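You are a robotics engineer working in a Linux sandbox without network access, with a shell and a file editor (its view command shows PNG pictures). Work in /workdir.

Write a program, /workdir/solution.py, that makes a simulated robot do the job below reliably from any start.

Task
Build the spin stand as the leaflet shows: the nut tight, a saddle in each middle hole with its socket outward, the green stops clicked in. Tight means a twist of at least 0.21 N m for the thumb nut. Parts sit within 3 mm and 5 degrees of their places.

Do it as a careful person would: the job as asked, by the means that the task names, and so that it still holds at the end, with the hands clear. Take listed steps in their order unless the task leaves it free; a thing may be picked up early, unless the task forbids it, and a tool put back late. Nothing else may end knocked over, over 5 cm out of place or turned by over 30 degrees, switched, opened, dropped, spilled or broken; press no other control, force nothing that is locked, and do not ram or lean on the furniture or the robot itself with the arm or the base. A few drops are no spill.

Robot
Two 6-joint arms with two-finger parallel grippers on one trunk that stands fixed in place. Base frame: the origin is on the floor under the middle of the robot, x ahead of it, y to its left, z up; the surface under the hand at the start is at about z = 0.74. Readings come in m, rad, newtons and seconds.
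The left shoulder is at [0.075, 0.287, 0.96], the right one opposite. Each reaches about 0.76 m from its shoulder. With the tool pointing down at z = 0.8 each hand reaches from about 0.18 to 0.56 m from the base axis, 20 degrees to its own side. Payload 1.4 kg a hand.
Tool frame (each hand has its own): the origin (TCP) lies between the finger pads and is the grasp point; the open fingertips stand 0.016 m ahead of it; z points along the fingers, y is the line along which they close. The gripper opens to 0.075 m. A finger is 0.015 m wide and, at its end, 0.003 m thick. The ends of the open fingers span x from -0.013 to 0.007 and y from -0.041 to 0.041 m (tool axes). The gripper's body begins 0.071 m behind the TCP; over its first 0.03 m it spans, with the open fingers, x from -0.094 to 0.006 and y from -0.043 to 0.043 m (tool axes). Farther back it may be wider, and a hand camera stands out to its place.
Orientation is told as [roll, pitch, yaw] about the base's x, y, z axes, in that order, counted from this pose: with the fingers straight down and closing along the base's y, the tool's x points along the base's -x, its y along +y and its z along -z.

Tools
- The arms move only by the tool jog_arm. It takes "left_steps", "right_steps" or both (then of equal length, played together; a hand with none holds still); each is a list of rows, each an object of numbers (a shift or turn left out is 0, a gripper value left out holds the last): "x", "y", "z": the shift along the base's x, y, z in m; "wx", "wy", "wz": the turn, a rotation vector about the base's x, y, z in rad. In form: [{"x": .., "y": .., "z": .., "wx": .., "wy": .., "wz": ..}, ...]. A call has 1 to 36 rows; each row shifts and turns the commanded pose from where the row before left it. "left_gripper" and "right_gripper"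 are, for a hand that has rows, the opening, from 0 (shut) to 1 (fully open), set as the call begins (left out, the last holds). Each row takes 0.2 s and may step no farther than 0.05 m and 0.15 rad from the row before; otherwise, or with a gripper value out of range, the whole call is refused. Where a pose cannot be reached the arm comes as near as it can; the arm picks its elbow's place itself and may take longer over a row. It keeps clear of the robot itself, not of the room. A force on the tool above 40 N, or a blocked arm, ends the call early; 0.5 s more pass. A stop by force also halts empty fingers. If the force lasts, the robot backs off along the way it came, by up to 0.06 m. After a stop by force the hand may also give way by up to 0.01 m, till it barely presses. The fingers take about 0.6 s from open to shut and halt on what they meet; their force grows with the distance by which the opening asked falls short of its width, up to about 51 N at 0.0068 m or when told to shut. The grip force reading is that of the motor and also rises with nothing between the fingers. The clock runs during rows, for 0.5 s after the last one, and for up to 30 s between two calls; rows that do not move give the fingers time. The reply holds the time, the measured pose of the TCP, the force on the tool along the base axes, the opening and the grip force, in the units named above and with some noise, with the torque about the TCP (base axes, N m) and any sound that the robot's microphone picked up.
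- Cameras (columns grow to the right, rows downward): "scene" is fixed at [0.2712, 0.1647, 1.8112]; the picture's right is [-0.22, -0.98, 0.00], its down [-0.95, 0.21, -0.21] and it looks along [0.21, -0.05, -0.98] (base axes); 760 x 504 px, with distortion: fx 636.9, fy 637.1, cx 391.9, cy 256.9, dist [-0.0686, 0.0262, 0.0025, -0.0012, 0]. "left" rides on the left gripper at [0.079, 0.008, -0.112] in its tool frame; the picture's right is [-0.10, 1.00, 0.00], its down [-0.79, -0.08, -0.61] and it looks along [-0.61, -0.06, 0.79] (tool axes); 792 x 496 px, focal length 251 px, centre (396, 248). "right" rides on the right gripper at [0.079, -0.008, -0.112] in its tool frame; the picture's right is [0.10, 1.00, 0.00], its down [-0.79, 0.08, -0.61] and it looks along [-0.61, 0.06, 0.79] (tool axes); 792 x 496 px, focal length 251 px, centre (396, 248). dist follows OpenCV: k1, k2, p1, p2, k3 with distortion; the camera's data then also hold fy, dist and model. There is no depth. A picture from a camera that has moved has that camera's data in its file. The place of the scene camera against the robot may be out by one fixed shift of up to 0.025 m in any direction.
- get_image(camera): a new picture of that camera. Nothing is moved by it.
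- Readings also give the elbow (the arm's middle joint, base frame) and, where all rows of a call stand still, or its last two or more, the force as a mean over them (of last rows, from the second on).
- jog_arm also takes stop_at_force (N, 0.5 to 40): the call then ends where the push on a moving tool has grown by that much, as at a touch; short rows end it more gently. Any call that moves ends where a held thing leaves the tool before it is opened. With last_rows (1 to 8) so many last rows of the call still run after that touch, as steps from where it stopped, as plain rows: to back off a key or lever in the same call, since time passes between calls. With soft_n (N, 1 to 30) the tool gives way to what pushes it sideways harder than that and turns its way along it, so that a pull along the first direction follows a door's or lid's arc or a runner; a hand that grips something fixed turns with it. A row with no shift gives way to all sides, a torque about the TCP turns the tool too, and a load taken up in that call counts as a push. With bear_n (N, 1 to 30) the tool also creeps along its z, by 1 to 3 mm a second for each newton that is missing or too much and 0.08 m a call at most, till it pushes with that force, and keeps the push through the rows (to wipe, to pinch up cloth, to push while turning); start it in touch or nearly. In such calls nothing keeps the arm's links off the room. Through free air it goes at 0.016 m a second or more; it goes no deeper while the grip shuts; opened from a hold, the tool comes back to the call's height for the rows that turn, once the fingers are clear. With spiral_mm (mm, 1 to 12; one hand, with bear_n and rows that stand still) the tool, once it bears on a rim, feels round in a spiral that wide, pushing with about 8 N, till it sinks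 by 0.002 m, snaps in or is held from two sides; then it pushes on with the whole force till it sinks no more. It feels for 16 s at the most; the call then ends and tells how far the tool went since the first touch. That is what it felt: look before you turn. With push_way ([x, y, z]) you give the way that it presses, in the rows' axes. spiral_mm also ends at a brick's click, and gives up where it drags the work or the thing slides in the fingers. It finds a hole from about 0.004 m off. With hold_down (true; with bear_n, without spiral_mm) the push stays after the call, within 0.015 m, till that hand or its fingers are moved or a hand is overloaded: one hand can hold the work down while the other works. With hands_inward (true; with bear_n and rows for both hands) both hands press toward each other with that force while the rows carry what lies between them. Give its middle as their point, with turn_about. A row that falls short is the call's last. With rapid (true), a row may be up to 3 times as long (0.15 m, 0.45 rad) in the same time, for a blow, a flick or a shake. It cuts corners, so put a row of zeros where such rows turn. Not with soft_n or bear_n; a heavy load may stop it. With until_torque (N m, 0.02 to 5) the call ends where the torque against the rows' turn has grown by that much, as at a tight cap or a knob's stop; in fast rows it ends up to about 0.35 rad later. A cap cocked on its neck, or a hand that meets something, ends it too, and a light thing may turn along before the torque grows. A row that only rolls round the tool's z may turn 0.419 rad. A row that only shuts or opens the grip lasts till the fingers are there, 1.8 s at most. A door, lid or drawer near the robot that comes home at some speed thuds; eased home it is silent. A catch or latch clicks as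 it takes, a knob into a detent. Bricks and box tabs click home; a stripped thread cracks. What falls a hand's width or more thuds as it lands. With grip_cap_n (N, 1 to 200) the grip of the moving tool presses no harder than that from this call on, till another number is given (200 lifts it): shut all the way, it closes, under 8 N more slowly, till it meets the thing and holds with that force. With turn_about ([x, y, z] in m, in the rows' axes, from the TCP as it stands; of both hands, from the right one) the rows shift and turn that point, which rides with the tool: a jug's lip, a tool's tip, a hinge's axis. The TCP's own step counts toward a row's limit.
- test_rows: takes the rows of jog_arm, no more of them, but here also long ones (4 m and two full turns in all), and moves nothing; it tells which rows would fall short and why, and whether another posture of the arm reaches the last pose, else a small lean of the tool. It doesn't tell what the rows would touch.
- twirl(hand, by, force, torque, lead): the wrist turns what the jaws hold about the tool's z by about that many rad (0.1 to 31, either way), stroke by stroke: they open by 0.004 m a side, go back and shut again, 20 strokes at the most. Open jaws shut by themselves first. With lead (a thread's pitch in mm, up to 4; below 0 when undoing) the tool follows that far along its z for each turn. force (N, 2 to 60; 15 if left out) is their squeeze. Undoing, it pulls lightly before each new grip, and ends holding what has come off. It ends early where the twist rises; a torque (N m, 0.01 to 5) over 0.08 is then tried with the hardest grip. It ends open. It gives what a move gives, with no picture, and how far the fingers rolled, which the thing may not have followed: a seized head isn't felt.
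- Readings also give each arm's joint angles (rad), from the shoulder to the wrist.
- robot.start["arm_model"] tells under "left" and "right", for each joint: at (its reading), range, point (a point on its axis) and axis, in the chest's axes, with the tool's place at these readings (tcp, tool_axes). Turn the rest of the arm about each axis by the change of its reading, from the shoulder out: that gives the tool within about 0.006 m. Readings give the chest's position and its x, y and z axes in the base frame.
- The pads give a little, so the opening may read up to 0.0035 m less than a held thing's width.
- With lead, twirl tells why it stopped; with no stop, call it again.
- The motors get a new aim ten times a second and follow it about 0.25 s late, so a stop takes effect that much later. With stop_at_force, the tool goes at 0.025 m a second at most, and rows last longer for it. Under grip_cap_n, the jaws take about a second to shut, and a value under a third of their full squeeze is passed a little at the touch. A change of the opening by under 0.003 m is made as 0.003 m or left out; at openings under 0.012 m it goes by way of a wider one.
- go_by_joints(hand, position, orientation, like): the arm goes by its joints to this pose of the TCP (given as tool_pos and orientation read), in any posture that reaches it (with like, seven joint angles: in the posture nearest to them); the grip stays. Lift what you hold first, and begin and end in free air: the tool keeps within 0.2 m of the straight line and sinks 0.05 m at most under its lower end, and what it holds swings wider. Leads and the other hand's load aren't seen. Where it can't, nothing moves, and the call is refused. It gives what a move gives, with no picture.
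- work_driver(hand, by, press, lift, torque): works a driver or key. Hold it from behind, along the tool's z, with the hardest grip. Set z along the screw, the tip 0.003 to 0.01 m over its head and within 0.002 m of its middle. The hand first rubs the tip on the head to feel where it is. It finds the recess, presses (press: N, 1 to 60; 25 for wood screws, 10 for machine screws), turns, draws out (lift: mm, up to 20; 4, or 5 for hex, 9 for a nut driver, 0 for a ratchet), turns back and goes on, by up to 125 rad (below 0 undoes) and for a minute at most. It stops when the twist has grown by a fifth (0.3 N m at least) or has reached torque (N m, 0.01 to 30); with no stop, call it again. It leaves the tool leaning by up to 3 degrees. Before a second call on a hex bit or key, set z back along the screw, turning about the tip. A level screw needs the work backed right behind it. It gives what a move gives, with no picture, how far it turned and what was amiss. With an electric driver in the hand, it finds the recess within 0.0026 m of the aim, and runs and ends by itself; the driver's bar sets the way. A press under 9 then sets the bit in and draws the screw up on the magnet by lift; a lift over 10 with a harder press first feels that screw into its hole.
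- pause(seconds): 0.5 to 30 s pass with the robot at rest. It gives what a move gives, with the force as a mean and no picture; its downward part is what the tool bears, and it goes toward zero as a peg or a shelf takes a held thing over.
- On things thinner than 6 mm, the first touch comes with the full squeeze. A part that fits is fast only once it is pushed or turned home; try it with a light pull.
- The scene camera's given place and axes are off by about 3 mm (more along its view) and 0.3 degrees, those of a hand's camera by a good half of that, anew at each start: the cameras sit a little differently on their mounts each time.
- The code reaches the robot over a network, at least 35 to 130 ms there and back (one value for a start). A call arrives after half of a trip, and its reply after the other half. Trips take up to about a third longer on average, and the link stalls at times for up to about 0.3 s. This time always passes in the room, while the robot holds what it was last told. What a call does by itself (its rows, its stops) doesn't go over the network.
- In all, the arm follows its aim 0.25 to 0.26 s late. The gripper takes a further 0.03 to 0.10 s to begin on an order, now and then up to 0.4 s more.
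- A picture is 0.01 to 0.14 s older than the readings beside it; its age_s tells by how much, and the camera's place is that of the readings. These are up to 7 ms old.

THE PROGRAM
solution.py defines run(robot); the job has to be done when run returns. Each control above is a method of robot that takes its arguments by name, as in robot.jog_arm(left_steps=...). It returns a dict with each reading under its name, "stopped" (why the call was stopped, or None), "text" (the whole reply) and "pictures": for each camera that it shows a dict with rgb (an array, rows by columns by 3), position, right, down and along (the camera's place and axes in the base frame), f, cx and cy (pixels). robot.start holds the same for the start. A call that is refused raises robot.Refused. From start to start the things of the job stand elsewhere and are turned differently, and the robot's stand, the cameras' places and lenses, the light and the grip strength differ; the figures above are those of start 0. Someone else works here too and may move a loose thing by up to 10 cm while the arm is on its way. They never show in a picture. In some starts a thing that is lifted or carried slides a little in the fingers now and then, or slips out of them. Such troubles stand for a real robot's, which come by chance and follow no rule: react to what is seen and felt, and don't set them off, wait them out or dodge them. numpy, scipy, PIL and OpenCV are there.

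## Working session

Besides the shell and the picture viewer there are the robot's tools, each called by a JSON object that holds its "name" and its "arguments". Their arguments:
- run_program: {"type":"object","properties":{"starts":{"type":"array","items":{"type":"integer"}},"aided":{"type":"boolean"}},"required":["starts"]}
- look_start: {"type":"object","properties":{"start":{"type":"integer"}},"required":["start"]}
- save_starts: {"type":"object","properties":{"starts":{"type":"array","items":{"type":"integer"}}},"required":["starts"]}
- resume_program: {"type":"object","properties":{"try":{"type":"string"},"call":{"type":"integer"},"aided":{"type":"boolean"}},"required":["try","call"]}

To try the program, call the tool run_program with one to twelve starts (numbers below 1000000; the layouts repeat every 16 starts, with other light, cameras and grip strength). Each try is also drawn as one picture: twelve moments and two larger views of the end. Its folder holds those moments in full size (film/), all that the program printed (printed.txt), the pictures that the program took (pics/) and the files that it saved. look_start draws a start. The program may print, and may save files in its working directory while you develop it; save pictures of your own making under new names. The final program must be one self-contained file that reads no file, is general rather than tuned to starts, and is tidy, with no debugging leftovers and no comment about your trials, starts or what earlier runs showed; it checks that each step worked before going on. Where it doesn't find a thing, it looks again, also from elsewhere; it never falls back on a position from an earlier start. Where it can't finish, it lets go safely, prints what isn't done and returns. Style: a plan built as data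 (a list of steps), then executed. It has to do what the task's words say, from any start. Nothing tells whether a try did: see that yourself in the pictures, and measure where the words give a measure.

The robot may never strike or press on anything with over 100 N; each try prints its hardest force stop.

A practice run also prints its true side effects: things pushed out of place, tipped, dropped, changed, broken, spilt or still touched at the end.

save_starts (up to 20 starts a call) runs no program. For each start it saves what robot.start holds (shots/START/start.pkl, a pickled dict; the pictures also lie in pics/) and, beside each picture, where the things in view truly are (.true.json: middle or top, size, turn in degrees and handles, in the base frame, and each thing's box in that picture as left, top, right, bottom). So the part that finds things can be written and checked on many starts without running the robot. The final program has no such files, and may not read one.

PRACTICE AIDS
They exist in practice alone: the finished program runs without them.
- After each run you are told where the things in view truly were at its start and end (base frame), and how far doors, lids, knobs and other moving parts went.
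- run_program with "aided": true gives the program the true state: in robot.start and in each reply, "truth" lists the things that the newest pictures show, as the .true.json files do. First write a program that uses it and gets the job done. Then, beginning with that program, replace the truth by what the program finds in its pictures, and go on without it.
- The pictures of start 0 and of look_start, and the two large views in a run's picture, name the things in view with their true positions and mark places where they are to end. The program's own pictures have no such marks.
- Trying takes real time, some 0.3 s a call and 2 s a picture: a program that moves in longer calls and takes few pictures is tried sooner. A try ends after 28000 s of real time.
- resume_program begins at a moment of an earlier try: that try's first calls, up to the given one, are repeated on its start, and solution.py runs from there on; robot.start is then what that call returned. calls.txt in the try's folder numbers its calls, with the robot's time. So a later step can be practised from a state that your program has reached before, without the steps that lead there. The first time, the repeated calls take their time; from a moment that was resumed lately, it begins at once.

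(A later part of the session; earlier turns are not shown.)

```bash
cd /workdir; cat src/j_eyes.py
```

```text
# ---------------------------------------------------------------- looking and moving about

# Place, yaw, lean and roll of the left hand; the right one's are mirrored.
PARK = ((0.2, 0.5, 0.98), 0.6, 0.0, 0.0)
LOOKOUTS = (((0.37, 0.10, 0.91), -0.3, 0.0, 0.0), ((0.37, 0.36, 0.91), 0.3, 0.0, 0.15),
            ((0.55, 0.38, 0.90), 0.1, 0.4, -0.2), ((0.56, 0.16, 0.90), 0.2, 0.45, 0.1),
            ((0.47, 0.01, 0.91), -0.9, 0.35, 0.0))
LOOKOUT_SHIFTS = ((0, 0, 0), (-0.05, 0.05, 0), (0.02, -0.05, 0.01), (-0.09, -0.02, 0), (0, 0.09, 0.02))
# Swing, shift and spin with which a held thing is sought, unless a fit of this quality is found already.
HELD_SEARCHES = ((0, 4 * MM, 0.15, 1), (0, 9 * MM, 0.4, SURE_FIT)) + tuple(
    (swing, 5 * MM, 0.2, GOOD_FIT) for swing in (0.5, -0.5, 0.95, -0.95))


def station(hand, place, yaw, lean, roll):
    return pose(np.multiply(place, (1, hand.outward, 1)), tool_axes(yaw * hand.outward, lean, roll * hand.outward))


def held_doubt(tool, held, shift, spin):
    """The covariance of a held thing that may have slid between the pads and turned about them."""
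    lever = carry(tool, PAD) - carry(tool, held[:3, 3])
    return spread((shift, 0.3 * MM, shift), (max(0.02, spin / 2), spin, 0.02), lever, tool[:3, :3])


class Observer:
    """Moves the hands through free air, and keeps the world's model true to their pictures."""

    def __init__(self, robot):
        self.robot = robot
        self.hands = [Hand(robot, side) for side in ("left", "right")]
        self.world, self.map, self.first_scene = World(self.hands), None, None
        self.surveys = 0

    def travel(self, hand, tool, opening):
        """Takes a hand through free air. Its fingers move only once it has risen."""
        up, onward = self.world.route(hand, tool, opening)
        if hand.load or abs(opening - hand.opening) < 3 * MM:
            hand.follow([*up, *onward], 0.6 if hand.load else 1.0)
        else:
            if np.ptp(up, axis=0).any():
                hand.follow(up, 1.0)
            hand.follow(onward, 1.0, opening)
        hand.learn_aim(1.0)

    def go(self, hand, tool, opening):
        for other in self.hands:
            if other is not hand and not other.busy:
                self.park(other)
        self.travel(hand, tool, opening)

    def park(self, hand):
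        if not hand.parked:
            self.travel(hand, station(hand, *PARK), hand.opening)
            hand.parked = True

    def look(self, hand):
        """A view from a hand, placed on the map. If it doesn't match the map, the arm gets time to come to rest."""
        view = hand.picture()
        self.map.place(view, hand.errors)
        if not view.hits and len(view.marks) >= 12:
            self.robot.pause(seconds=0.7)
            view = hand.picture()
            self.map.place(view, hand.errors)
        view.tool = view.pose @ inverse(hand.errors.eye)
        return view

    def tour(self, hand, shift):
        """Views from a hand's lookouts, after which it parks."""
        views = []
        for (place, *angles), opening in zip(LOOKOUTS, itertools.cycle((FULL_OPENING, 0.035))):
            self.go(hand, station(hand, place + shift, *angles), opening)
            views.append(self.look(hand))
        self.park(hand)
        return views

    def survey(self):
        """Looks over the table, from elsewhere each time, and finds the things that aren't known or have moved."""
        for hand in self.hands:
            self.park(hand)
        views = [View(self.robot.get_image(camera="scene")["pictures"]["scene"])]
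        shift = LOOKOUT_SHIFTS[self.surveys % len(LOOKOUT_SHIFTS)] + 0.04 * Z * bool(self.world.all(HUB, True))
        first, self.surveys = not self.world.things, self.surveys + 1
        if first:
            self.map = SpeckleMap(views[0])
        else:
            self.map.prepare(views[0])
            views[0].pose = self.first_scene.pose
        for hand in self.hands:
            own = self.tour(hand, shift)
            if first:
                hand.find_eye(own)
            views += [view for view in own if view.hits]
        if first:
            self.set_up(views)
        else:
            self.review_stand(views)
        self.find_loose_things(views)

    def set_up(self, views):
        """Maps the table and finds what stands fixed on it."""
        self.map.refine(views, {hand.side: hand.errors for hand in self.hands})
        self.first_scene = views[0]
        self.world.table = Solid(np.vstack([self.map.spots - Z, self.map.spots + Z]))
        for fit in search(views, BASE, 1, []):
            self.world.things = [Thing(BASE, fit.frame), Thing(JIG, find_jig(views, fit.frame).frame)]
        if not self.world.things:
            raise Trouble("the base is not in sight")

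    def find_loose_things(self, views):
        """Finds the leaflet and the parts that aren't mounted anew."""
        world = self.world
        old = [thing for thing in world.things if thing.kind not in (BASE, JIG) and not thing.mounted]
        world.things = [thing for thing in world.things if thing not in old]
        for kind in (LEAFLET,) + PARTS:
            before, seat = [thing for thing in old if thing.kind is kind], world.next_seat()
            due = self.surveys > 1 and seat is not None and seat.kind is kind
            for fit in self.seek(views, kind, [thing.frame for thing in before], seat if due else None):
                detours = [thing.detours for thing in before if length(thing.place - fit.frame[:3, 3]) < 0.04]
                thing = Thing(kind, fit.frame, detours=max(detours, default=0))
                if kind in ARMS and self.surveys > 1:
                    mind_notch(views, thing, world.shapes())
                world.things.append(thing)
                if due and world.free_seats(seat) and not thing.upset:
                    world.settle(thing, seat)
            if kind is LEAFLET and not world.all(kind):
                world.things += before

    def seek(self, views, kind, hints, seat):
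        """Fits of a kind's missing things: by their colour, where they were, on their posts, or at the seat that is due."""
        world, others = self.world, self.world.shapes()
        missing = kind.count - len(world.all(kind))
        if kind.poses is ON_TRAY:
            hints += [world.all(JIG)[0].frame @ pose(np.r_[post, 0] * MM) @ ON_TRAY[0] for post in POSTS]
        if seat:
            frames = world.seat_frames(seat)[::len(seat.poses) // 5 + 1]
            cocked = shifted(frames, (seat.travel - 3 * MM) * Z) @ pose(axes=turn(0.4 * X))
            hints += list(shifted(frames, 3 * MM * Z)) + list(cocked) * kind.round
        fits = search(views, kind, missing, others, hints, world.table, self.surveys > 1) if missing else []
        if seat and kind.round and not fits:
            fits = search(views, kind, 1, others, stray_frames(self.first_scene, views[0], kind, others, world.table), world.table)
        return fits

    def fit_mounted(self, views, thing, others, spin=0.05, turn=0.0, rise=0.0):
        frame = shifted(self.world.spin(turn) @ thing.frame, rise * Z)
        return fit_shape(best_views(views, thing.kind.shape, frame), thing.kind.shape, frame,
                         spread((MM, MM, 2 * MM), (0.02, 0.02, spin * (len(thing.kind.yaws) > 1 or thing.kind is HUB))), others)

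    def offset_of(self, views, thing, others):
        """The step from a mounted thing's pose to where it is seen, there or somewhat higher. Far off if it isn't seen."""
        low, high = (self.fit_mounted(views, thing, others, rise=rise) for rise in (0, 7 * MM))
        fit = high if high.quality > 1.1 * low.quality else low
        return self.world.offsets(thing.frame, fit.frame) if fit.quality > GOOD_FIT else np.ones(6)

    def review_stand(self, views):
        """Finds where the base stands and how the rotor is turned, and forgets the saddles and stops that aren't in place."""
        world, base = self.world, self.world.all(BASE)[0]
        for _ in range(2):
            for fit in search(views, BASE, 1, world.shapes(base, *world.all(JIG)), [base.frame]):
                world.shift_stand(fit.frame[:3, 3] - world.axis)
        guides = world.all(SILVER_ARM, True) or world.all(HUB, True)
        riders = world.all(SADDLE, True) + world.all(PEG, True)

        def trial(angle):
            fit = self.fit_mounted(views, guides[0], world.shapes(guides[0], turn=angle), 0.15, angle)
            angle = wrap(yaw_of(fit.frame) - yaw_of(guides[0].frame))
            worth = sum(self.fit_mounted(views, thing, world.shapes(thing, turn=angle), turn=angle).quality
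                        for thing in riders if fit.quality > GOOD_FIT)
            return 3 * fit.quality + worth - 0.05 * abs(angle), angle

        if guides:
            world.turn_rotor(max(map(trial, steps_of(20, 360)))[1])
        for thing in riders:
            if not sits(self.offset_of(views, thing, world.shapes(thing)), SNUG):
                world.things.remove(thing)

    def in_front(self, hand, view, *without):
        """All that may hide a thing in a hand's view, apart from that hand's gripper."""
        load = [(hand.load.kind.shape, view.tool @ hand.held)] if hand.load and hand.load not in without else []
        return self.world.obstacles(hand, *without) + load

    def refit_lying(self, hand, view, thing, shift=2 * MM):
        """Updates a loose thing from a view. One that isn't near its place is forgotten."""
        others = self.in_front(hand, view, thing)
        fit = fit_lying([view], thing.kind, thing.frame, others, shift, 0.06, 1.08)
        if fit.quality < SURE_FIT:
            fit = better(fit, fit_lying([view], thing.kind, thing.frame, others, 3 * shift, 0.15, 1.08, thing.kind.slack))
        if fit.quality > GOOD_FIT:
            thing.frame = lengthwise([view], thing.kind, fit.frame, others)
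        elif fit.points >= (12 if hand.opening > 5 * MM else 30) and fit.quality < POOR_FIT:
            self.world.things.remove(thing)
            raise Trouble(f"the {thing.kind.name} is not where it was")
        return thing.frame

    def hiding_load(self, hand, view):
        return self.in_front(hand, view, hand.load) + [(view.gripper, view.tool)]

    def fit_held(self, hand, view, held, doubt):
        return fit_shape([view.unmasked()], hand.load.kind.shape, view.tool @ held, doubt, self.hiding_load(hand, view))

    def refit_held(self, hand, view):
        """Where the load is in a view. If it has slid or swung in the fingers, its grip is updated.

        A round one that has swung past the line of sight looks much as before, so after a setback all swings are tried.
        """
        best = close = self.fit_held(hand, view, hand.held, held_doubt(view.tool, hand.held, 0.6 * MM, 0.015))
        for swing, shift, spin, unless in HELD_SEARCHES:
            if best.quality < unless or (swing and hand.setbacks and hand.load.kind.round):
                held = pose(PAD, turn(swing * Y)) @ pose(-PAD) @ hand.held
                best = better(best, self.fit_held(hand, view, held, held_doubt(view.tool, held, shift, spin)))
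        frame = lengthwise([view.unmasked()], hand.load.kind, best.frame, self.hiding_load(hand, view))
        if frame is not close.frame:
            hand.held = inverse(view.tool) @ frame
        return frame

    def find_grip(self, hand, planned):
        """How the load lies between the fingers that have just shut on it, and may have pushed it over the table."""
        view, thing = self.look(hand), hand.load
        fit = self.fit_held(hand, view, inverse(view.tool) @ thing.frame, lying_doubt(thing.kind, thing.frame, 2 * MM, 0.03))
        frame = fit.frame if fit.quality > GOOD_FIT else thing.frame
        off = step_between(np.eye(4), inverse(view.tool @ pose(PAD)) @ frame @ inverse(planned) @ pose(PAD))
        return nudged(pose(PAD), off * (1, 0, 1, hand.width > THIN, 1, 0)) @ pose(-PAD) @ planned

    def refit_carrier(self, hand, view, carrier):
        """Where the base or a part of the rotor is in a view. The stand's place and the rotor's turn are updated."""
        world = self.world
        telling = carrier.kind is not BASE and not (carrier.kind is HUB and world.all(SILVER_ARM, True))
        for spin in (0.15, 0.02) if telling else (0.002,):
            doubt = spread((1.2 * MM, 1.2 * MM, 0.3 * MM), (0.003, 0.003, spin), world.axis + 0.08 * Z - carrier.place)
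            fit = fit_shape([view], carrier.kind.shape, carrier.frame, doubt, self.in_front(hand, view, carrier))
            if fit.quality > GOOD_FIT and telling:
                world.turn_rotor(wrap(yaw_of(fit.frame) - yaw_of(carrier.frame)))
        if fit.quality > GOOD_FIT:
            world.shift_stand(0.4 * (fit.frame - carrier.frame)[:3, 3])
        elif fit.points > 50 and fit.quality < POOR_FIT:
            raise Trouble(f"the {carrier.kind.name} is not where it was")
        return fit.frame

    def align(self, hand, find_goal, point, samples):
        """Brings the aim onto the tool pose that find_goal tells from a view, and gives that pose.

        The arm jitters, so it comes down some times. point is what has to be exact, in the tool's frame.
        """
        joints = hand.aim
        for count in range(1, samples + 5):
            view = self.look(hand)
            goal = hand.tool @ inverse(view.tool) @ find_goal(view)
            change = step_between(hand.errors.tool(joints) @ pose(point), goal @ pose(point))
            if count > 2 and length(change[:3]) < 2.5 * MM:
                goal = hand.errors.tool((joints + hand.errors.joints(goal)) / 2)
            joints, miss = hand.errors.joints(goal), step_between(hand.aimed @ pose(point), goal @ pose(point))
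            if count > samples and length(miss[:2]) < 1.2 * MM / samples and length(miss[3:]) < 0.02:
                break
            hand.sink_to(shifted(goal, (count == 1) * 3 * MM * Z))
            hand.learn_aim(max(1 / count, 0.3))
        if length(miss[:2]) > 3 * MM or length(miss[3:]) > 0.08:
            hand.setbacks.append(goal)
            raise Surprise(f"the {hand.side} hand doesn't get to its goal")
        return goal
```

```bash
cd /workdir; cat src/g_fitting.py | sed -n 1,152p; cat dev/ed.py; cat build.py
```

```text
# ---------------------------------------------------------------- fitting a shape to pictures

def likeness(rgb, table_tone, ranges, lenient=False):
    """From 0 to 1: how well colours lie in their ranges. A lenient test allows for deep shade."""
    red, green, blue = np.moveaxis(np.log(rgb + 6), -1, 0)
    limits, total = (ranges + table_tone[:, None]).astype(np.float32), 0
    hue = 0.07 + 0.12 * np.clip(np.float32(table_tone[2] - 0.4) - green, 0, 1) if lenient else 0.05
    for index, (tone, width) in enumerate(((red - green, hue), (blue - green, hue), (green, 0.5 if lenient else 0.25))):
        total = total + ((tone - np.clip(tone, limits[..., index, 0], limits[..., index, 1])) / width) ** 2
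    return np.exp(-0.5 * total)


def hidden_by(shapes, eye, points):
    """Which points one of the (shape, frame) pairs hides from an eye."""
    rays, result = unit(points - eye), np.zeros(len(points), bool)
    for shape, frame in shapes:
        way = carry(frame, shape.middle) - eye
        if (way @ way - (rays @ way) ** 2 < shape.radius ** 2).any():
            result |= shape.blocks(frame, eye, points)
    return result


class Outline:
    """Points on a shape's visible edges in one view, and how edge-like the picture is across them."""
    STEP = 0.5

    def __init__(self, view, shape, frame, others, spacing):
        eye = carry(inverse(frame), view.place)
        start, end, first, second = shape.edges.transpose(1, 0, 2)
        fronts = [((eye - start) * normal).sum(-1) > 0 for normal in (first, second)]
        rim = fronts[0] != fronts[1]
        usable = rim | (fronts[0] & ((first * second).sum(-1) < 0.85))
        corners = carry(frame, shape.edges[:, :2])
        usable &= view.shows(view.pixels(corners)).any(-1) & ((corners - view.place) @ view.pose[:3, 2] > 0.03).all(-1)
        spans = length(np.diff(view.pixels(corners), axis=1)[:, 0]) * usable
        ends = np.cumsum(spans)
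        marks = np.arange(0.5 * spacing, ends[-1], max(spacing, ends[-1] / 500))
        edge = np.searchsorted(ends, marks)
        part = (ends[edge] - marks) / spans[edge]
        along, outward = (end - start)[edge], unit(first + second)[edge]
        local = start[edge] + part[:, None] * along
        across = unit(np.cross(local - eye, along))
        across *= np.sign((across * outward).sum(-1) + 1e-9)[:, None]
        points, lifted = carry(frame, local), carry(frame, local + 0.3 * MM * outward)
        seen = view.shows(view.pixels(points))
        seen[seen] = ~hidden_by([(shape, frame), *others], view.place, lifted[seen])
        self.view, self.edge, self.part, self.local = view, edge[seen], part[seen], local[seen]
        self.rim, self.ranges = rim[self.edge], shape.ranges[self.edge]
        self.pixels = view.pixels(points[seen])
        tangent = unit(view.pixels(carry(frame, self.local + 1e-4 * unit(along[seen]))) - self.pixels)
        self.normals = tangent[:, ::-1] * (1, -1)
        aside = view.pixels(carry(frame, self.local + 1e-4 * across[seen])) - self.pixels
        self.normals *= np.sign((self.normals * aside).sum(-1))[:, None]

    def __len__(self):
        return len(self.local)

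    def offsets(self, frame):
        """How far the points move outward if the shape stands at frame, and the derivatives."""
        points = carry(frame, self.local)
        by_point = np.einsum("ni,nij->nj", self.normals * self.view.focal, projection(self.view.pose, points)[1])
        return (((self.view.pixels(points) - self.pixels) * self.normals).sum(-1),
                by_step(by_point[:, None], points - frame[:3, 3])[:, 0])

    def scan(self, reach):
        """Samples the picture across the points, up to reach pixels either way."""
        self.half = int(reach / self.STEP)
        across = np.arange(-self.half - 5, self.half + 6)[:, None] * self.STEP * self.normals[:, None]
        sideways = (self.normals[:, ::-1] * (1, -1))[:, None]
        lines = [(self.pixels[:, None] + across + aside * sideways).astype(np.float32) for aside in (-1, 0, 1)]
        colours = sum(cv2.remap(self.view.rgb, line, None, cv2.INTER_LINEAR, borderMode=cv2.BORDER_REPLICATE)
                      .astype(np.float32) for line in lines) / 3
        colours = (colours[:, :-2] + 2 * colours[:, 1:-1] + colours[:, 2:]) / 4
        self.jump = length(colours[:, 5:-3] - colours[:, 3:-5])
        level = length(colours[:, 4:-4]) + 60
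        inner = likeness(colours[:, :-8], self.view.table_tone, self.ranges[:, None], True)
        outer = likeness(colours[:, 8:], self.view.table_tone, self.ranges[:, None])
        strength = 1 - np.exp(-(self.jump / level / 0.06) ** 2)
        peaks = (self.jump >= np.roll(self.jump, 1, 1)) & (self.jump > np.roll(self.jump, -1, 1))
        peaks[:, [0, -1]] = False
        self.answer = (peaks * strength * (0.1 + 0.9 * inner) * self.view.shows(lines[1][:, 5:-5])
                       * np.where(self.rim[:, None], 1 - 0.6 * outer, 0.6 * outer)).astype(np.float32)

    def score(self, offsets, width):
        """The summed answers for columns of offsets, with the answers widened."""
        kernel = np.exp(-0.5 * (np.arange(-12, 13) / 4.0) ** 2)
        wide = self.answer.copy()
        for shift in range(1, int(3 * width / self.STEP) + 1):
            fade = np.interp(shift * self.STEP / width, np.arange(13) / 4.0, kernel[12:])
            wide[:, shift:] = np.maximum(wide[:, shift:], fade * self.answer[:, :-shift])
            wide[:, :-shift] = np.maximum(wide[:, :-shift], fade * self.answer[:, shift:])
        index = np.rint(offsets / self.STEP).astype(int) + self.half
        inside = (index >= 0) & (index <= 2 * self.half)
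        return (np.take_along_axis(wide, np.clip(index, 0, 2 * self.half), 1) * inside).sum(0)

    def nearest(self, offsets, width):
        """For each point the likeliest edge near its offset: where it lies and how sure it is."""
        grid = np.arange(-self.half, self.half + 1) * self.STEP
        rated = self.answer / (1 + ((grid - offsets[:, None]) / width) ** 2) ** 2
        rows, best = np.arange(len(self)), np.clip(rated.argmax(1), 1, 2 * self.half - 1)
        before, top, after = (self.jump[rows, best + shift] for shift in (-1, 0, 1))
        fine = np.clip(0.5 * (after - before) / np.maximum(2 * top - before - after, 1e-6), -0.5, 0.5)
        return grid[best] + fine * self.STEP, rated[rows, best]


@dataclass
class Fit:
    frame: np.ndarray
    quality: float = 0.0
    points: int = 0


def fit_shape(views, shape, frame, doubt, others=()):
    """The pose near frame at which a shape's edges fit the views best; doubt is frame's covariance.

    A seventh unknown lets all outlines swell a little, as blur and contrast make them do.
    """
    values, vectors = np.linalg.eigh(doubt)
    root = np.c_[vectors * np.sqrt(np.maximum(values, 0)), np.zeros(6)]
    state, result = np.zeros(7), Fit(frame)
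    draws = np.random.default_rng(0).standard_normal((7, 1200))
    draws[:, 0] = draws[6] = 0
    for scope in (1.0, 0.35, 0.0):
        now = nudged(frame, root @ state)
        outlines = [line for line in (Outline(view, shape, now, others, 2.5) for view in views) if len(line) > 3]
        if not outlines:
            return Fit(frame)
        scores = -1.5 * ((state[:, None] + scope * draws) ** 2).sum(0)
        for line in outlines:
            slope = line.offsets(now)[1] @ root * scope
            swing = np.percentile(length(slope), 80)
            line.scan(np.clip(3 + 2.5 * swing, 4, 40))
            line.width = np.clip(0.25 * swing, 0.8, 3.0)
            scores += line.score(slope @ draws, line.width) if scope else 0
        state = state + scope * draws[:, scores.argmax()]
        for widen in (2.0, 1.5, 1.0, 1.0):
            normal, pull, support = np.eye(7), -state, 0.0
            for line in outlines:
                offsets, slope = line.offsets(nudged(frame, root @ state))
                slope = slope @ root
                slope[:, 6] = 0.25 * line.rim
                offsets = offsets + slope[:, 6] * state[6]
                found, weight = line.nearest(offsets, widen * line.width * 1.3)
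                normal = normal + slope.T @ (slope * weight[:, None]) / line.width ** 2
                pull = pull + slope.T @ (weight * (found - offsets)) / line.width ** 2
                support += np.minimum(weight / np.where(line.rim, 0.6, 0.4), 1).sum()
            state = state + np.linalg.solve(normal, pull)
        count = sum(map(len, outlines))
        result = Fit(nudged(frame, root @ state), support / count, count)
    return result


def sub(f,a,b,n=1):
    f='/workdir/src/'+f if '/' not in f else f
    s=open(f).read(); assert a in s,(f,a); open(f,'w').write(s.replace(a,b,n))
def between(f,a,b,new):
    f='/workdir/src/'+f if '/' not in f else f
    s=open(f).read(); i=s.index(a); j=s.index(b,i+1) if b else len(s); open(f,'w').write(s[:i]+new+s[j:])
"""Joins src/*.py into one module. python3 build.py [final]"""
import glob,sys
def source(): return ''.join(open(f).read() for f in sorted(glob.glob('/workdir/src/[a-z]_*.py'))).rstrip()+'\n'
if __name__=='__main__':
    open('/workdir/dev/lib.py','w').write(source())
    if sys.argv[1:]==['final']: open('/workdir/solution.py','w').write(source())
```

```bash
cd /workdir; cat src/g_search.py; cat src/k_builder.py
```

```text
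# ---------------------------------------------------------------- finding things on the table

POOR_FIT = 0.18
GOOD_FIT = 0.3
SURE_FIT = 0.39
CELL = 2 * MM
CORNER = np.array([0.19, -0.76])
CELLS = (340, 760)


def colour_map(views, colour, height):
    """Seen from above, how much the plane at this height has a colour, over all the views."""
    grid = np.stack(np.meshgrid(*(np.arange(1.5, count, 4) for count in CELLS), indexing="ij"), -1) * CELL + CORNER
    points = np.concatenate([grid, np.full(grid.shape[:2] + (1,), height)], -1)
    total, weights = np.zeros((2,) + CELLS, np.float32)
    for view in views:
        rays = points - view.place
        sharpness = (-rays[..., 2] * view.focal[0] / length(rays) ** 2 / 1000) ** 2 * (rays @ view.pose[:3, 2] > 0.04)
        pixels = cv2.resize(view.pixels(points).astype(np.float32), CELLS[::-1])
        weight = cv2.resize(sharpness.astype(np.float32), CELLS[::-1]) * cv2.remap(
            (view.hidden == 0).astype(np.uint8), pixels, None, cv2.INTER_NEAREST)
        seen = weight > 0.01
        rgb = cv2.remap(view.rgb, pixels, None, cv2.INTER_LINEAR)[seen].astype(np.float32)
        total[seen] += weight[seen] * likeness(rgb, view.table_tone, np.array(COLOURS[colour]))
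        weights += weight
    return total / (weights + 0.03)


def stencil(outlines):
    """Weights that add up what lies within convex outlines and take off what lies round them."""
    half = int(max(np.abs(outline).max() for outline in outlines) / CELL) + 6
    inside = np.zeros((2 * half + 1, 2 * half + 1), np.uint8)
    for outline in outlines:
        corners = np.rint((outline[:, ::-1] / CELL + half) * 16).astype(np.int32)
        cv2.fillConvexPoly(inside, cv2.convexHull(corners), 1, shift=4)
    near, far = (cv2.dilate(inside, cv2.getStructuringElement(cv2.MORPH_ELLIPSE, (size, size))) for size in (3, 11))
    return (inside / inside.sum() - (far - near) / (far - near).sum()).astype(np.float32)


def likely_frames(views, kind, lying):
    """Poses at which patches of the kind's colour and footprint lie, with their scores, the best first."""
    pieces = [carry(lying, solid.corners) for solid in kind.shape.solids if solid.colour == kind.colour]
    height = np.max([piece[:, 2].max() - min(0.3 * np.ptp(piece[:, 2]), 8 * MM) for piece in pieces])
    if kind is LEAFLET:
        pieces, height = [np.minimum(pieces[0], (0.03, 1, 0))], 0
    colours = colour_map(views, kind.colour, TABLE + height)
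    best, yaws = np.zeros((2,) + CELLS, np.float32)
    for yaw in kind.yaws_of(lying):
        weights = stencil([carry(flat_pose((0, 0, 0), yaw), piece)[:, :2] for piece in pieces])
        score = cv2.filter2D(colours, -1, weights, borderType=cv2.BORDER_REPLICATE)
        yaws[score > best], best = yaw, np.maximum(best, score)
    peaks = np.argwhere((best >= cv2.dilate(best, np.ones((13, 13), np.uint8))) & (best > 0.08))
    return [(best[tuple(peak)], flat_pose(np.r_[peak * CELL + CORNER, TABLE], yaws[tuple(peak)]) @ lying)
            for peak in peaks[np.argsort(-best[tuple(peaks.T)])]]


def best_views(views, shape, frame, count=3):
    """The views that show most of a shape, and largest."""
    points = carry(frame, shape.edges[::max(1, len(shape.edges) // 40), 0])

    def worth(view):
        ahead = (points - view.place) @ view.pose[:3, 2] > 0.03
        return (view.shows(view.pixels(points)) * ahead * view.focal[0] / length(points - view.place)).mean()

    return sorted(views, key=worth, reverse=True)[:count]


def lying_doubt(kind, frame, shift, spin, slack=NO_SLACK):
    """The covariance of a thing that may have slid and turned on the table about its middle."""
    return spread((shift, shift, slack[0]), (*slack[1:], 0 if kind.round and not kind.is_upset(frame) else spin),
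                  frame[:3, :3] @ kind.shape.middle, turn(yaw_of(frame) * Z))


def pin_on_top(views, frame, others):
    """From 0 to 1: whether the middle of a stop's top isn't green, as it would be seen if its pin were at that end."""
    top, doubts = carry(frame, STOP_TOP * Z), []
    for view in views:
        pixel = view.pixels(top)
        if unit(view.place - top) @ frame[:3, 2] > 0.3 and view.shows(pixel) and not hidden_by(others, view.place, top[None])[0]:
            rgb = cv2.getRectSubPix(view.rgb, (3, 3), tuple(map(float, pixel))).mean((0, 1))
            doubts.append(1 - likeness(rgb, view.table_tone, np.array(COLOURS["green"]), True))
    return np.mean(doubts or [0])


def mind_notch(views, arm, others):
    """Finds out whether an arm's notch is on the opposite face, which its outline hardly tells."""
    bare = Shape(arm.kind.shape.solids)
    middle = bare.with_edges(np.abs(bare.edges[:, :2, 0]).max(-1) < 12 * MM)
    views, doubt = best_views(views, middle, arm.frame, 5), spread((4 * MM, 0.3 * MM, 0.3 * MM), 0.002, axes=arm.frame[:3, :3])
    same, opposite = (fit_shape(views, middle, frame, doubt, others).quality for frame in (arm.frame, arm.frame @ ARM_FLIP))
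    if arm.upset and opposite > same:
        arm.frame = arm.frame @ ARM_FLIP
    else:
        arm.flipped = opposite > max(1.08 * same, SURE_FIT)


def lengthwise(views, kind, frame, others):
    """A fitted pose; an arm's is slid to where its holes and ends fit, which weigh too little beside its long edges."""
    if kind not in ARMS:
        return frame
    marks = kind.shape.with_edges(np.abs(unit(kind.shape.edges[:, 1] - kind.shape.edges[:, 0])[:, 0]) < 0.9)
    doubt = spread((1.5 * MM, 0.1 * MM, 0.1 * MM), 0.001, axes=frame[:3, :3])
    fits = [fit_shape(views, marks, frame @ pose(shift * X), doubt, others) for shift in np.arange(-16, 17, 4) * MM]
    close, best = fits[len(fits) // 2], max(fits, key=lambda fit: fit.quality)
    best = best if best.quality > 1.4 * close.quality else close
    slid = length((best.frame - frame)[:3, 3]) > 2 * MM
    return best.frame if slid and best.quality > SURE_FIT and best.points >= 20 else frame


def fit_lying(views, kind, frame, others, shift, spin, favour=1.0, slack=NO_SLACK):
    """The fit of a thing that lies near frame, or near the twin of that pose if that is better by favour."""
    starts = [frame] + ([frame @ kind.twin] if kind.twin is not None else [])
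    fits = [fit_shape(views, kind.shape, start, lying_doubt(kind, start, shift, spin, slack), others) for start in starts]
    for fit in fits:
        fit.quality *= np.interp(carry(fit.frame, kind.shape.middle)[2] - TABLE, (-2 * MM, 1 * MM), (0.3, 1))
    worths = [fit.quality * np.sqrt(fit.points) * (1 - 0.35 * (kind is PEG and pin_on_top(views, fit.frame, others)))
              for fit in fits]
    return fits[-1] if worths[-1] > favour * worths[0] else fits[0]


def better(fit, wider):
    """A fit, or one from a wider search if that is clearly better."""
    gain = wider.quality * min(wider.points, fit.points) - fit.quality * fit.points
    clear = wider.quality > 1.25 * fit.quality or gain > 1.1 * np.sqrt(fit.points)
    return wider if clear and wider.quality > SURE_FIT else fit


def overlap(kind, frame, others):
    """Whether a thing at frame would lie inside one of the others, just under it, or at the leaflet's foot."""
    points = carry(frame, kind.shape.inside(kind.colour)) + np.multiply.outer((0, 6 * MM, 12 * MM), Z)[:, None]
    return any((shape.distance(where, points) < (shape is LEAFLET.shape) * 7 * MM).any(0).mean() > 0.3
               for shape, where in others)


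def height_of(kind, frame):
    """How far a thing's lowest point is above the table."""
    return carry(frame, kind.shape.corners)[:, 2].min() - TABLE


def rested(kind, frame, others):
    """A pose on the table, raised onto the jig's tray or rack if that lies under the thing's middle."""
    column = np.r_[carry(frame, kind.shape.middle)[:2], TABLE] + np.outer(np.arange(0.5, 12) * MM, Z)
    return shifted(frame, MM * Z * sum((shape.distance(where, column) < 0).sum() for shape, where in others if shape is JIG.shape))


def stray_frames(before, after, kind, others, table):
    """Poses of a round thing, flat or on its edge, where two scene views differ and no known thing is in sight."""
    change = np.log((after.rgb + 20.0) / (before.rgb + 20.0))
    change = cv2.GaussianBlur(length(change - np.median(change, (0, 1))), (0, 0), 3)
    peaks = np.argwhere((change >= cv2.dilate(change, np.ones((21, 21), np.uint8))) & (change > 2 * np.median(change)))
    spots = after.on_level(peaks[np.argsort(-change[tuple(peaks.T)]), ::-1], TABLE + 10 * MM)
    spots = shifted(pose(spots[(table.distance(spots) < 20 * MM) & ~hidden_by(others, after.place, spots)][:30]), -10 * MM * Z)
    turns = [np.eye(4)] + [flat_pose((0, 0, 0), yaw) @ kind.tipped(tip) for tip in kind.tips for yaw in steps_of(30, 180)]
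    return [rested(kind, spot @ lying, others) for spot in spots for lying in turns]


def find_jig(views, base):
    """The jig, which stands round the base, turned to where the wood is."""
    frames = flat_pose(base[:3, 3], np.array(steps_of(2, 360)))
    cells = (carry(frames, JIG.shape.inside("wood"))[..., :2] - CORNER) / CELL
    wood = cv2.remap(colour_map(views, "wood", TABLE + 8 * MM), cells[..., ::-1].astype(np.float32), None, cv2.INTER_LINEAR)
    frame = frames[wood.sum(-1).argmax()]
    return fit_shape(best_views(views, JIG.shape, frame, 4), JIG.shape, frame, spread((MM, MM, 0.2 * MM), (0, 0, 0.03)))


def search(views, kind, count, others, hints=(), table=None, upset=False):
    """Up to count things of a kind that aren't among the others, which are (shape, frame) pairs.

    hints are poses to be tried besides those that the colours suggest; upset allows for things that have been dropped.
    """
    guesses = []
    for lying in kind.poses + tuple(map(kind.tipped, kind.tips)) * upset:
        may_rest = upset and kind not in ARMS and height_of(kind, shifted(lying, TABLE * Z)) < MM
        likely = ((score, rested(kind, frame, others) if may_rest else frame) for score, frame in likely_frames(views, kind, lying))
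        guesses += itertools.islice(((score, frame) for score, frame in likely if not overlap(kind, frame, others)
                                     and (table is None or table.distance(frame[:3, 3]) < 20 * MM)), count + 2)
    guesses = [guess for guess in guesses if guess[0] > 0.3 * max(score for score, _ in guesses)]
    fits = []
    for score, frame in guesses + [(None, frame) for frame in hints if not overlap(kind, frame, others)]:
        chosen, favour, aloft = best_views(views, kind.shape, frame, 4), 1.0 if score else 1.15, frame[2, 3] > STAND_LEVEL
        spin = 0.2 if len(kind.yaws_of(frame)) == 1 or aloft else np.diff(kind.yaws_of(frame))[0]
        slack = kind.slack if kind is LEAFLET or frame[2, 3] > TABLE + 2 * MM else NO_SLACK
        if aloft:
            slack = (4 * MM, 0.06, 0.06) if frame[2, 2] > 0.99 else (3 * MM, 0.2, 0.2)
        fit = fit_lying(chosen, kind, frame, others, 25 * MM if kind is LEAFLET else 3 * MM, spin, favour, slack)
        fit = fit_lying(chosen, kind, fit.frame, others, 1.5 * MM, spin / 2, favour, np.divide(slack, 2))
        fit.frame = lengthwise(chosen, kind, fit.frame, others)
        odds = favour * (1.05 if slack is NO_SLACK else 1) * (0.87 if kind.is_upset(frame) else 1)
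        if fit.quality > (SURE_FIT if aloft else GOOD_FIT):
            fits.append((fit.quality * odds * min(score or 1, 0.5) ** 0.3, fit))
    found = []
    for _, fit in sorted(fits, key=lambda pair: -pair[0]):
        if len(found) < count and not overlap(kind, fit.frame, others + [(kind.shape, old.frame) for old in found]):
            found.append(fit)
    return found


# ---------------------------------------------------------------- building

HOVER = 5 * MM
TIGHT = 0.45
DRAG_FORCE = 3
UNCLICKED = 5.7 * MM


class Builder(Observer):
    """The skills that the plan's steps name."""

    def reach(self, move):
        """Comes down round a thing with open fingers."""
        hand, thing = move.hand, move.thing
        grip = inverse(thing.frame) @ move.tool
        top = carry(thing.frame, thing.kind.shape.corners)[:, 2].max()
        up = way_up(move.tool)
        hover = np.clip(top + 18 * MM - move.tool[2, 3] + move.opening / 2 * abs(move.tool[2, 1]), 8 * MM, 28 * MM) * up

        def goal(view):
            tool = (self.refit_carrier if thing.mounted else self.refit_lying)(hand, view, thing) @ grip
            change = step_between(move.tool, tool)
            if not thing.mounted and (length(change[:3]) > 6 * MM or length(change[3:]) > 0.2):
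                raise Surprise(f"the {thing.kind.name} lies otherwise")
            return shifted(tool, hover)

        heights = [height for height in (0.08, 0.06) if not thing.mounted and hand.room(shifted(move.tool, height * up)) > 0.06]
        self.go(hand, shifted(move.tool, max(heights, default=0.04) * up), move.opening)
        over = self.align(hand, goal, PAD, 1 if thing.mounted else 2)
        hand.glide_to(shifted(over, -hover))

    def take(self, move):
        hand, thing = move.hand, move.thing
        self.reach(move)
        if 1.2 * MM < hand.held_up < 4 * MM and hand.force[2] < 4:
            hand.glide_to(shifted(hand.aimed, -hand.held_up * Z))
        if hand.held_up > (2.5 if hand.force[2] > 16 else 6.5) * MM:
            raise Trouble(f"a finger came down on something at the {thing.kind.name}")
        if hand.force[2] > 12:
            hand.glide_to(shifted(hand.aimed, 1.5 * MM * Z))
        hand.set_opening(0)
        if abs(hand.opening + 1 * MM - move.width) > 4.5 * MM:
            hand.set_opening(move.opening)
            self.world.things.remove(thing)
            raise Trouble(f"the fingers missed the {thing.kind.name}")
        hand.load, hand.width = thing, move.width
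        hand.held = hand.taken = self.find_grip(hand, move.held)
        hand.rise(25 * MM)

    def let_go(self, hand, play=7 * MM):
        hand.set_opening(hand.width + play)
        hand.load = None
        hand.rise(30 * MM)

    def slip_on(self, hand, over, seat, carrier, local, gap):
        """Lowers a held thing from over its seat, feeling for the hole if need be. Tells whether it may be let go."""
        def engaged():
            view = self.look(hand)
            off = (self.refit_held(hand, view) - self.refit_carrier(hand, view, carrier) @ local)[:3, 3]
            return length(off[:2]) < 6 * MM and off[2] < max(min(gap + 4 * MM, seat.travel - 2.5 * MM), well_on)

        depth, well_on = seat.travel - gap + 1 * MM, min(seat.travel - 7 * MM, 0.7 * seat.travel)
        for part in [part for part in np.array([4.5, 9, 14, 22, 36]) * MM if part < depth - 2.5 * MM] + [depth]:
            hand.glide_to(shifted(over, -(HOVER + part) * Z), SLOW / 2 if part < 15 * MM else SLOW)
            if hand.held_up > 7 * MM or hand.force[2] > 9:
                break
        if engaged():
            return True
        hand.feel_down()
        return engaged()

    def click(self, hand, over, depth):
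        """Pushes a stop from over its socket ever harder, but not so hard that the stand tips. Tells whether it clicked."""
        half, home = (shifted(over, -(HOVER + part) * Z) for part in (depth / 2, depth))
        hand.heard = ""
        hand.glide_to(half, SLOW / 2)
        for force in range(4, 25, 4):
            if "snap" not in hand.heard and hand.force[2] < 18:
                hand.press(half, force)
        for force in (4, 0):
            hand.press(home if "snap" in hand.heard else half, force)
        return "snap" in hand.heard

    def plug_in(self, hand, over, seat, saddle, local):
        """Pushes a held stop into its socket. Tells whether it clicked, or else sticks there so that the saddle lifts with it."""
        hand.load.fast = self.click(hand, over, seat.travel)
        if hand.load.fast:
            return True
        pushed = hand.tool
        hand.glide_to(shifted(pushed, 7 * MM * Z))
        view = self.look(hand)
        self.refit_carrier(hand, view, self.world.carrier_of(saddle, SADDLE_SEAT))
        sticks = (3 * MM < self.offset_of([view], saddle, self.in_front(hand, view, saddle))[2] < 12 * MM
                  and length((self.refit_held(hand, view) - saddle.frame @ local)[:2, 3]) < 3.5 * MM)
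        for force in (4, 0) if sticks else ():
            hand.press(pushed, force)
        return sticks

    def set_down(self, hand, seat, carrier, local, gap, farther):
        """Brings a held thing into its seat, and keeps hold of it. It aims farther off along the line of sight."""
        above, planned = (seat.travel + HOVER) * Z, hand.held

        def goal(view):
            held = inverse(view.tool) @ self.refit_held(hand, view)
            slide = step_between(planned, hand.held)
            if length(slide[:3]) > 4 * MM or length(slide[3:]) > 0.1:
                raise Surprise(f"the {hand.load.kind.name} has slid in the fingers")
            frame = self.refit_carrier(hand, view, carrier) @ local
            return shifted(frame, above + farther * unit((frame[:3, 3] - view.place) * (1, 1, 0))) @ inverse(held)

        self.go(hand, shifted(carrier.frame @ local, above + 12 * MM * Z) @ inverse(hand.held), hand.opening)
        over = self.align(hand, goal, hand.held[:3, 3], 3)
        place = hand, over, seat, carrier, local
        if not (self.plug_in(*place) if seat.clicks else self.slip_on(*place, gap)):
            hand.glide_to(shifted(over, 8 * MM * Z))
            hand.setbacks.append(over)
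            raise Surprise(f"the {hand.load.kind.name} has missed its place")

    def put_down(self, hand, spots, costs):
        """Lays the held thing on the best of some free spots, or where it lay; on its edge, if it has swung far in the grip."""
        self.refit_held(hand, self.look(hand))
        if hand.load.kind.poses is not ON_TRAY:
            spots, costs = np.r_[spots, [hand.load.frame]], np.r_[costs, 30]
        try:
            frames, (index, gap) = spots, self.world.choose_frame(hand, spots, ON_TABLE, costs)
        except Trouble:
            frames = spots @ inverse(hand.taken) @ hand.held
            frames = shifted(frames, max(-height_of(hand.load.kind, frames[0]), 0) * Z)
            index, gap = self.world.choose_frame(hand, frames, ON_TABLE, costs)
        self.go(hand, shifted(frames[index], 30 * MM * Z) @ inverse(hand.held), hand.opening)
        over = self.align(hand, lambda view: shifted(frames[index], 10 * MM * Z) @ inverse(hand.held), PAD, 1)
        hand.glide_to(shifted(over, (gap - 11 * MM) * Z))
        hand.load.frame, hand.load.detours = spots[index], hand.load.detours + 3
        self.let_go(hand)

    def lay_aside(self, move):
        upset = move.thing.upset
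        self.take(move)
        self.put_down(move.hand, *move.spots)
        if upset:
            self.survey()

    def drag(self, thing):
        """Draws a bar over the table with shut fingertips, for as long as it follows as planned."""
        hand, tools, frames = plan_drag(self.world, thing)
        self.reach(Move(hand, thing, tools[0], 0.0))
        lag = (hand.aimed - tools[0])[:3, 3]
        for last in range(7, len(tools) + 7, 7):
            last = min(last, len(tools) - 1)
            hand.press(shifted(tools[max(last - 7, 0):last + 1], lag), DRAG_FORCE)
            view = self.look(hand)
            reached = length((tools - view.tool)[:last + 1, :2, 3]).argmin()
            lag[:2] += 0.5 * (tools[last] - view.tool)[:2, 3]
            starts = nudged(thing.frame, np.outer((0, 0.5, 1), step_between(thing.frame, frames[reached])))
            others = self.in_front(hand, view, thing)
            thing.frame = max(starts, key=lambda start: fit_lying([view], thing.kind, start, others, 6 * MM, 0.06).quality)
            self.refit_lying(hand, view, thing, 6 * MM)
            slid_off = (tools[reached] - view.tool)[2, 3] > 6 * MM
            if slid_off or length(carry(thing.frame, SPINE) - carry(frames[reached], SPINE)).max() > 15 * MM:
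                break
        hand.press(hand.tool, 0)
        hand.rise(60 * MM)
        self.refit_lying(hand, self.look(hand), thing, 4 * MM)

    def shove(self, thing):
        """Pushes a small thing some way over the table with shut fingertips, or a flat one off its edge, and looks again."""
        if thing.aloft:
            raise Trouble(f"there is no way to take the {thing.kind.name}")
        on_edge = thing.upset and (thing.kind in ARMS or thing.kind.round)
        hand, tools = (plan_toppling if on_edge else plan_shove)(self.world, thing)
        self.reach(Move(hand, thing, tools[0], 0.0))
        hand.follow(hand.joints_for(shifted(tools, (hand.aimed - tools[0])[:3, 3])), SLOW)
        hand.rise(30 * MM)
        self.survey()

    @contextlib.contextmanager
    def replanning(self):
        """A surprise while the hands are empty only calls for a new plan."""
        try:
            yield
        except Surprise:
            if any(hand.load for hand in self.hands):
                raise

    def make_room(self):
        """Lays aside the small parts that would be hard to take from under the rotor."""
        for seat in () if self.world.rotor else (SADDLE_SEAT, PEG_SEAT):
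            for move in itertools.islice(iter(lambda: self.world.early_move(seat), None), 8):
                with self.replanning():
                    self.lay_aside(move)

    def free_hands(self):
        """Lets go of whatever the hands hold, and parks them."""
        for hand in sorted(self.hands, key=lambda hand: hand.busy):
            if not hand.parked:
                hand.setbacks.append(hand.tool)
            if hand.lost_load:
                self.world.things.remove(hand.load)
                hand.load = None
            if hand.load:
                self.put_down(hand, *self.world.spots(hand.load, hand.load.kind.poses[-1]))
            elif self.world.things and not hand.parked:
                hand.set_opening(hand.opening + 7 * MM)
                hand.rise(30 * MM)
            hand.busy = False
            self.park(hand)

    def turn_rotor(self, angle):
        """Turns the rotor by an angle, or by as much of it as one grip allows."""
        for angle in (angle, angle / 2, angle / 4):
            move = next(self.world.rotor_grips(self.hands, angle), None)
            if move:
                break
        else:
            raise Trouble("no grip to turn the rotor by")
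        hand = move.hand
        self.reach(move)
        hand.set_opening(0 if move.thing.kind is HUB else move.width + 2 * MM)
        hand.follow(hand.joints_for(self.world.spin(np.linspace(0, angle, 30)) @ hand.aimed), 0.4)
        self.world.turn_rotor(angle)
        hand.set_opening(move.opening)
        hand.rise(25 * MM)
        self.refit_carrier(hand, self.look(hand), move.thing)

    def fetch(self, seat):
        """Gets a part for a seat into a hand, and gives that hand."""
        for _ in range(12):
            move = self.world.next_move(seat)
            with self.replanning():
                if move.hand is None:
                    (self.drag if move.thing.kind in ARMS and not move.thing.upset else self.shove)(move.thing)
                elif move.turn:
                    self.turn_rotor(move.turn)
                elif move.spots:
                    self.lay_aside(move)
                else:
                    self.take(move)
                    return move.hand
        raise Trouble(f"no good grip on the {seat.kind.name}")

    def mount(self, seat):
        hand = self.fetch(seat)
        thing, free = hand.load, self.world.free_seats(seat)
        for farther in np.array([0, 0, -1.3, 1.3]) * MM:
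            index, gap = self.world.choose_frame(hand, self.world.seat_frames(seat), seat)
            carrier, local = free[index]
            with contextlib.suppress(Surprise):
                self.set_down(hand, seat, carrier, local, gap, farther)
                break
        else:
            raise Trouble(f"the {thing.kind.name} doesn't go into its place")
        thing.frame, thing.mounted = carrier.frame @ local, True
        try:
            self.let_go(hand, 18 * MM if seat.clicks else 7 * MM)
            self.check_seated(hand, thing, seat.slack, thing if thing.kind in (HUB, *ARMS) else carrier)
        except Trouble:
            thing.mounted = False
            raise
        for hand in self.hands:
            hand.setbacks = []

    def check_seated(self, hand, thing, slack, guide):
        view = self.look(hand)
        self.refit_carrier(hand, view, guide)
        if not sits(self.offset_of([view], thing, self.in_front(hand, view, thing)), slack):
            raise Trouble(f"the {thing.kind.name} doesn't sit right")

    def press_home(self, stop):
        """Pushes with shut fingertips on a stop that stands in its socket without having clicked."""
        world, saddle = self.world, self.world.carrier_of(stop, PEG_SEAT)

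        def approach(turn=0.0):
            return fingertip_tools(world, stop, carry(world.spin(turn) @ stop.frame, [(STOP_TOP + UNCLICKED + HOVER) * Z]))

        for _ in range(4):
            if not approach():
                self.turn_rotor(next(filter(approach, TURNS), np.pi))
        hand, (tool,) = approach()
        self.reach(Move(hand, saddle, tool, 0.0))
        self.click(hand, hand.aimed, UNCLICKED)
        hand.rise(25 * MM)
        self.check_seated(hand, stop, SNUG, saddle)
        stop.fast = True

    def fill(self, seat):
        """Mounts parts till no seat of this kind is free, and sees that those which click have done so."""
        while True:
            for thing in self.world.all(seat.kind, True):
                if seat.clicks and not thing.fast:
                    self.press_home(thing)
            if not self.world.free_seats(seat):
                return
            self.mount(seat)

    def tighten(self):
        """Screws the nut down stroke by stroke, while the other hand keeps the rotor from turning."""
        hub, nut = self.world.all(HUB)[0], self.world.all(NUT)[0]
        if nut.fast:
            return
        (holder, hand, arc), planned = self.world.plan_screwing(), hub.place
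        self.reach(holder)
        holder.hand.set_opening(holder.width + 3 * MM)
        holder.hand.busy = True
        middle = arc[len(arc) // 2]
        self.go(hand, shifted(middle, 0.04 * Z), SCREWING_OPENING)
        from_hub = shifted(middle, 0.02 * Z - planned)
        over = self.align(hand, lambda view: shifted(from_hub, self.refit_carrier(hand, view, hub)[:3, 3]), PAD, 2)
        hand.glide_to(shifted(over, -0.02 * Z))
        arc, lift, seated = shifted(arc, (hand.aimed - middle)[:3, 3]), 0.0, False
        for _ in range(1000 // len(arc)):
            joints = hand.joints_for(shifted(arc, lift * Z))
            back = joints[length(joints - hand.aim).argmin()::-1]
            hand.play(np.vstack([hand.aim, paced(hand.side, [hand.aim, *back], 1.0)]), SCREWING_OPENING)
            lift += 0.4 * (arc[0] - hand.tool)[2, 3]
            hand.set_opening(0)
            if not seated:
                seated = hand.play(paced(hand.side, joints, 0.6), until_torque=0.3)
            elif self.pull_tight(hand, joints):
                break
            else:
                seated = False
        else:
            raise Trouble("the nut doesn't come tight")
        hand.set_opening(SCREWING_OPENING)
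        hand.rise(30 * MM)
        nut.frame = hub.frame @ raised(64)
        self.check_seated(hand, nut, SNUG, hub)
        nut.fast = True
        self.park(hand)
        holder.hand.busy = False
        holder.hand.set_opening(holder.opening)
        holder.hand.rise(25 * MM)
        self.refit_carrier(holder.hand, self.look(holder.hand), holder.thing)

    def pull_tight(self, hand, joints):
        """Turns on in small steps till the twist, read at rest, is enough."""
        for aim in joints[1:]:
            hand.play([aim] * 2)
            if hand.twist > TIGHT:
                return True
        return False

    def inspect(self):
        self.survey()
        if self.world.next_seat() or not all(stop.fast for stop in self.world.all(PEG)):
            raise Trouble("a part is not in its place")


# ---------------------------------------------------------------- the job

# A step that is done already does nothing, so after any trouble the plan is begun anew.
PLAN = [
    ("freeing the hands", Builder.free_hands),
    ("looking over the table", Builder.survey),
    ("making room for the rotor", Builder.make_room),
    ("the lower bearing ring", Builder.fill, LOWER_RING_SEAT),
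    ("the ball cage", Builder.fill, CAGE_SEAT),
    ("the upper bearing ring", Builder.fill, UPPER_RING_SEAT),
    ("the red hub", Builder.fill, HUB_SEAT),
    ("the silver arm", Builder.fill, SILVER_SEAT),
    ("the black arm", Builder.fill, BLACK_SEAT),
    ("the clamp disc", Builder.fill, DISC_SEAT),
    ("the thumb nut", Builder.fill, NUT_SEAT),
    ("tightening the thumb nut", Builder.tighten),
    ("the saddles", Builder.fill, SADDLE_SEAT),
    ("the green stops", Builder.fill, PEG_SEAT),
    ("the last look", Builder.inspect),
]
TRIES = 10


def run(robot):
    carry_out(Builder(robot), PLAN)


def carry_out(builder, plan):
    """Goes through the plan till it is done, or has failed TRIES times with no further part mounted."""
    failures, reached = collections.Counter(), 0
    while max(failures.values(), default=0) < TRIES:
        try:
            for index, (name, skill, *arguments) in enumerate(plan):
                reached = max(reached, index)
                skill(builder, *arguments)
            print("The spin stand is built.")
            return
        except Exception as trouble:
            print(f"Trouble with {name}: {trouble}")
            failures[len(builder.world.rotor)] += 1
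        builder.free_hands()
    print("Not done:", ", ".join(step[0] for step in plan[reached:]))
```

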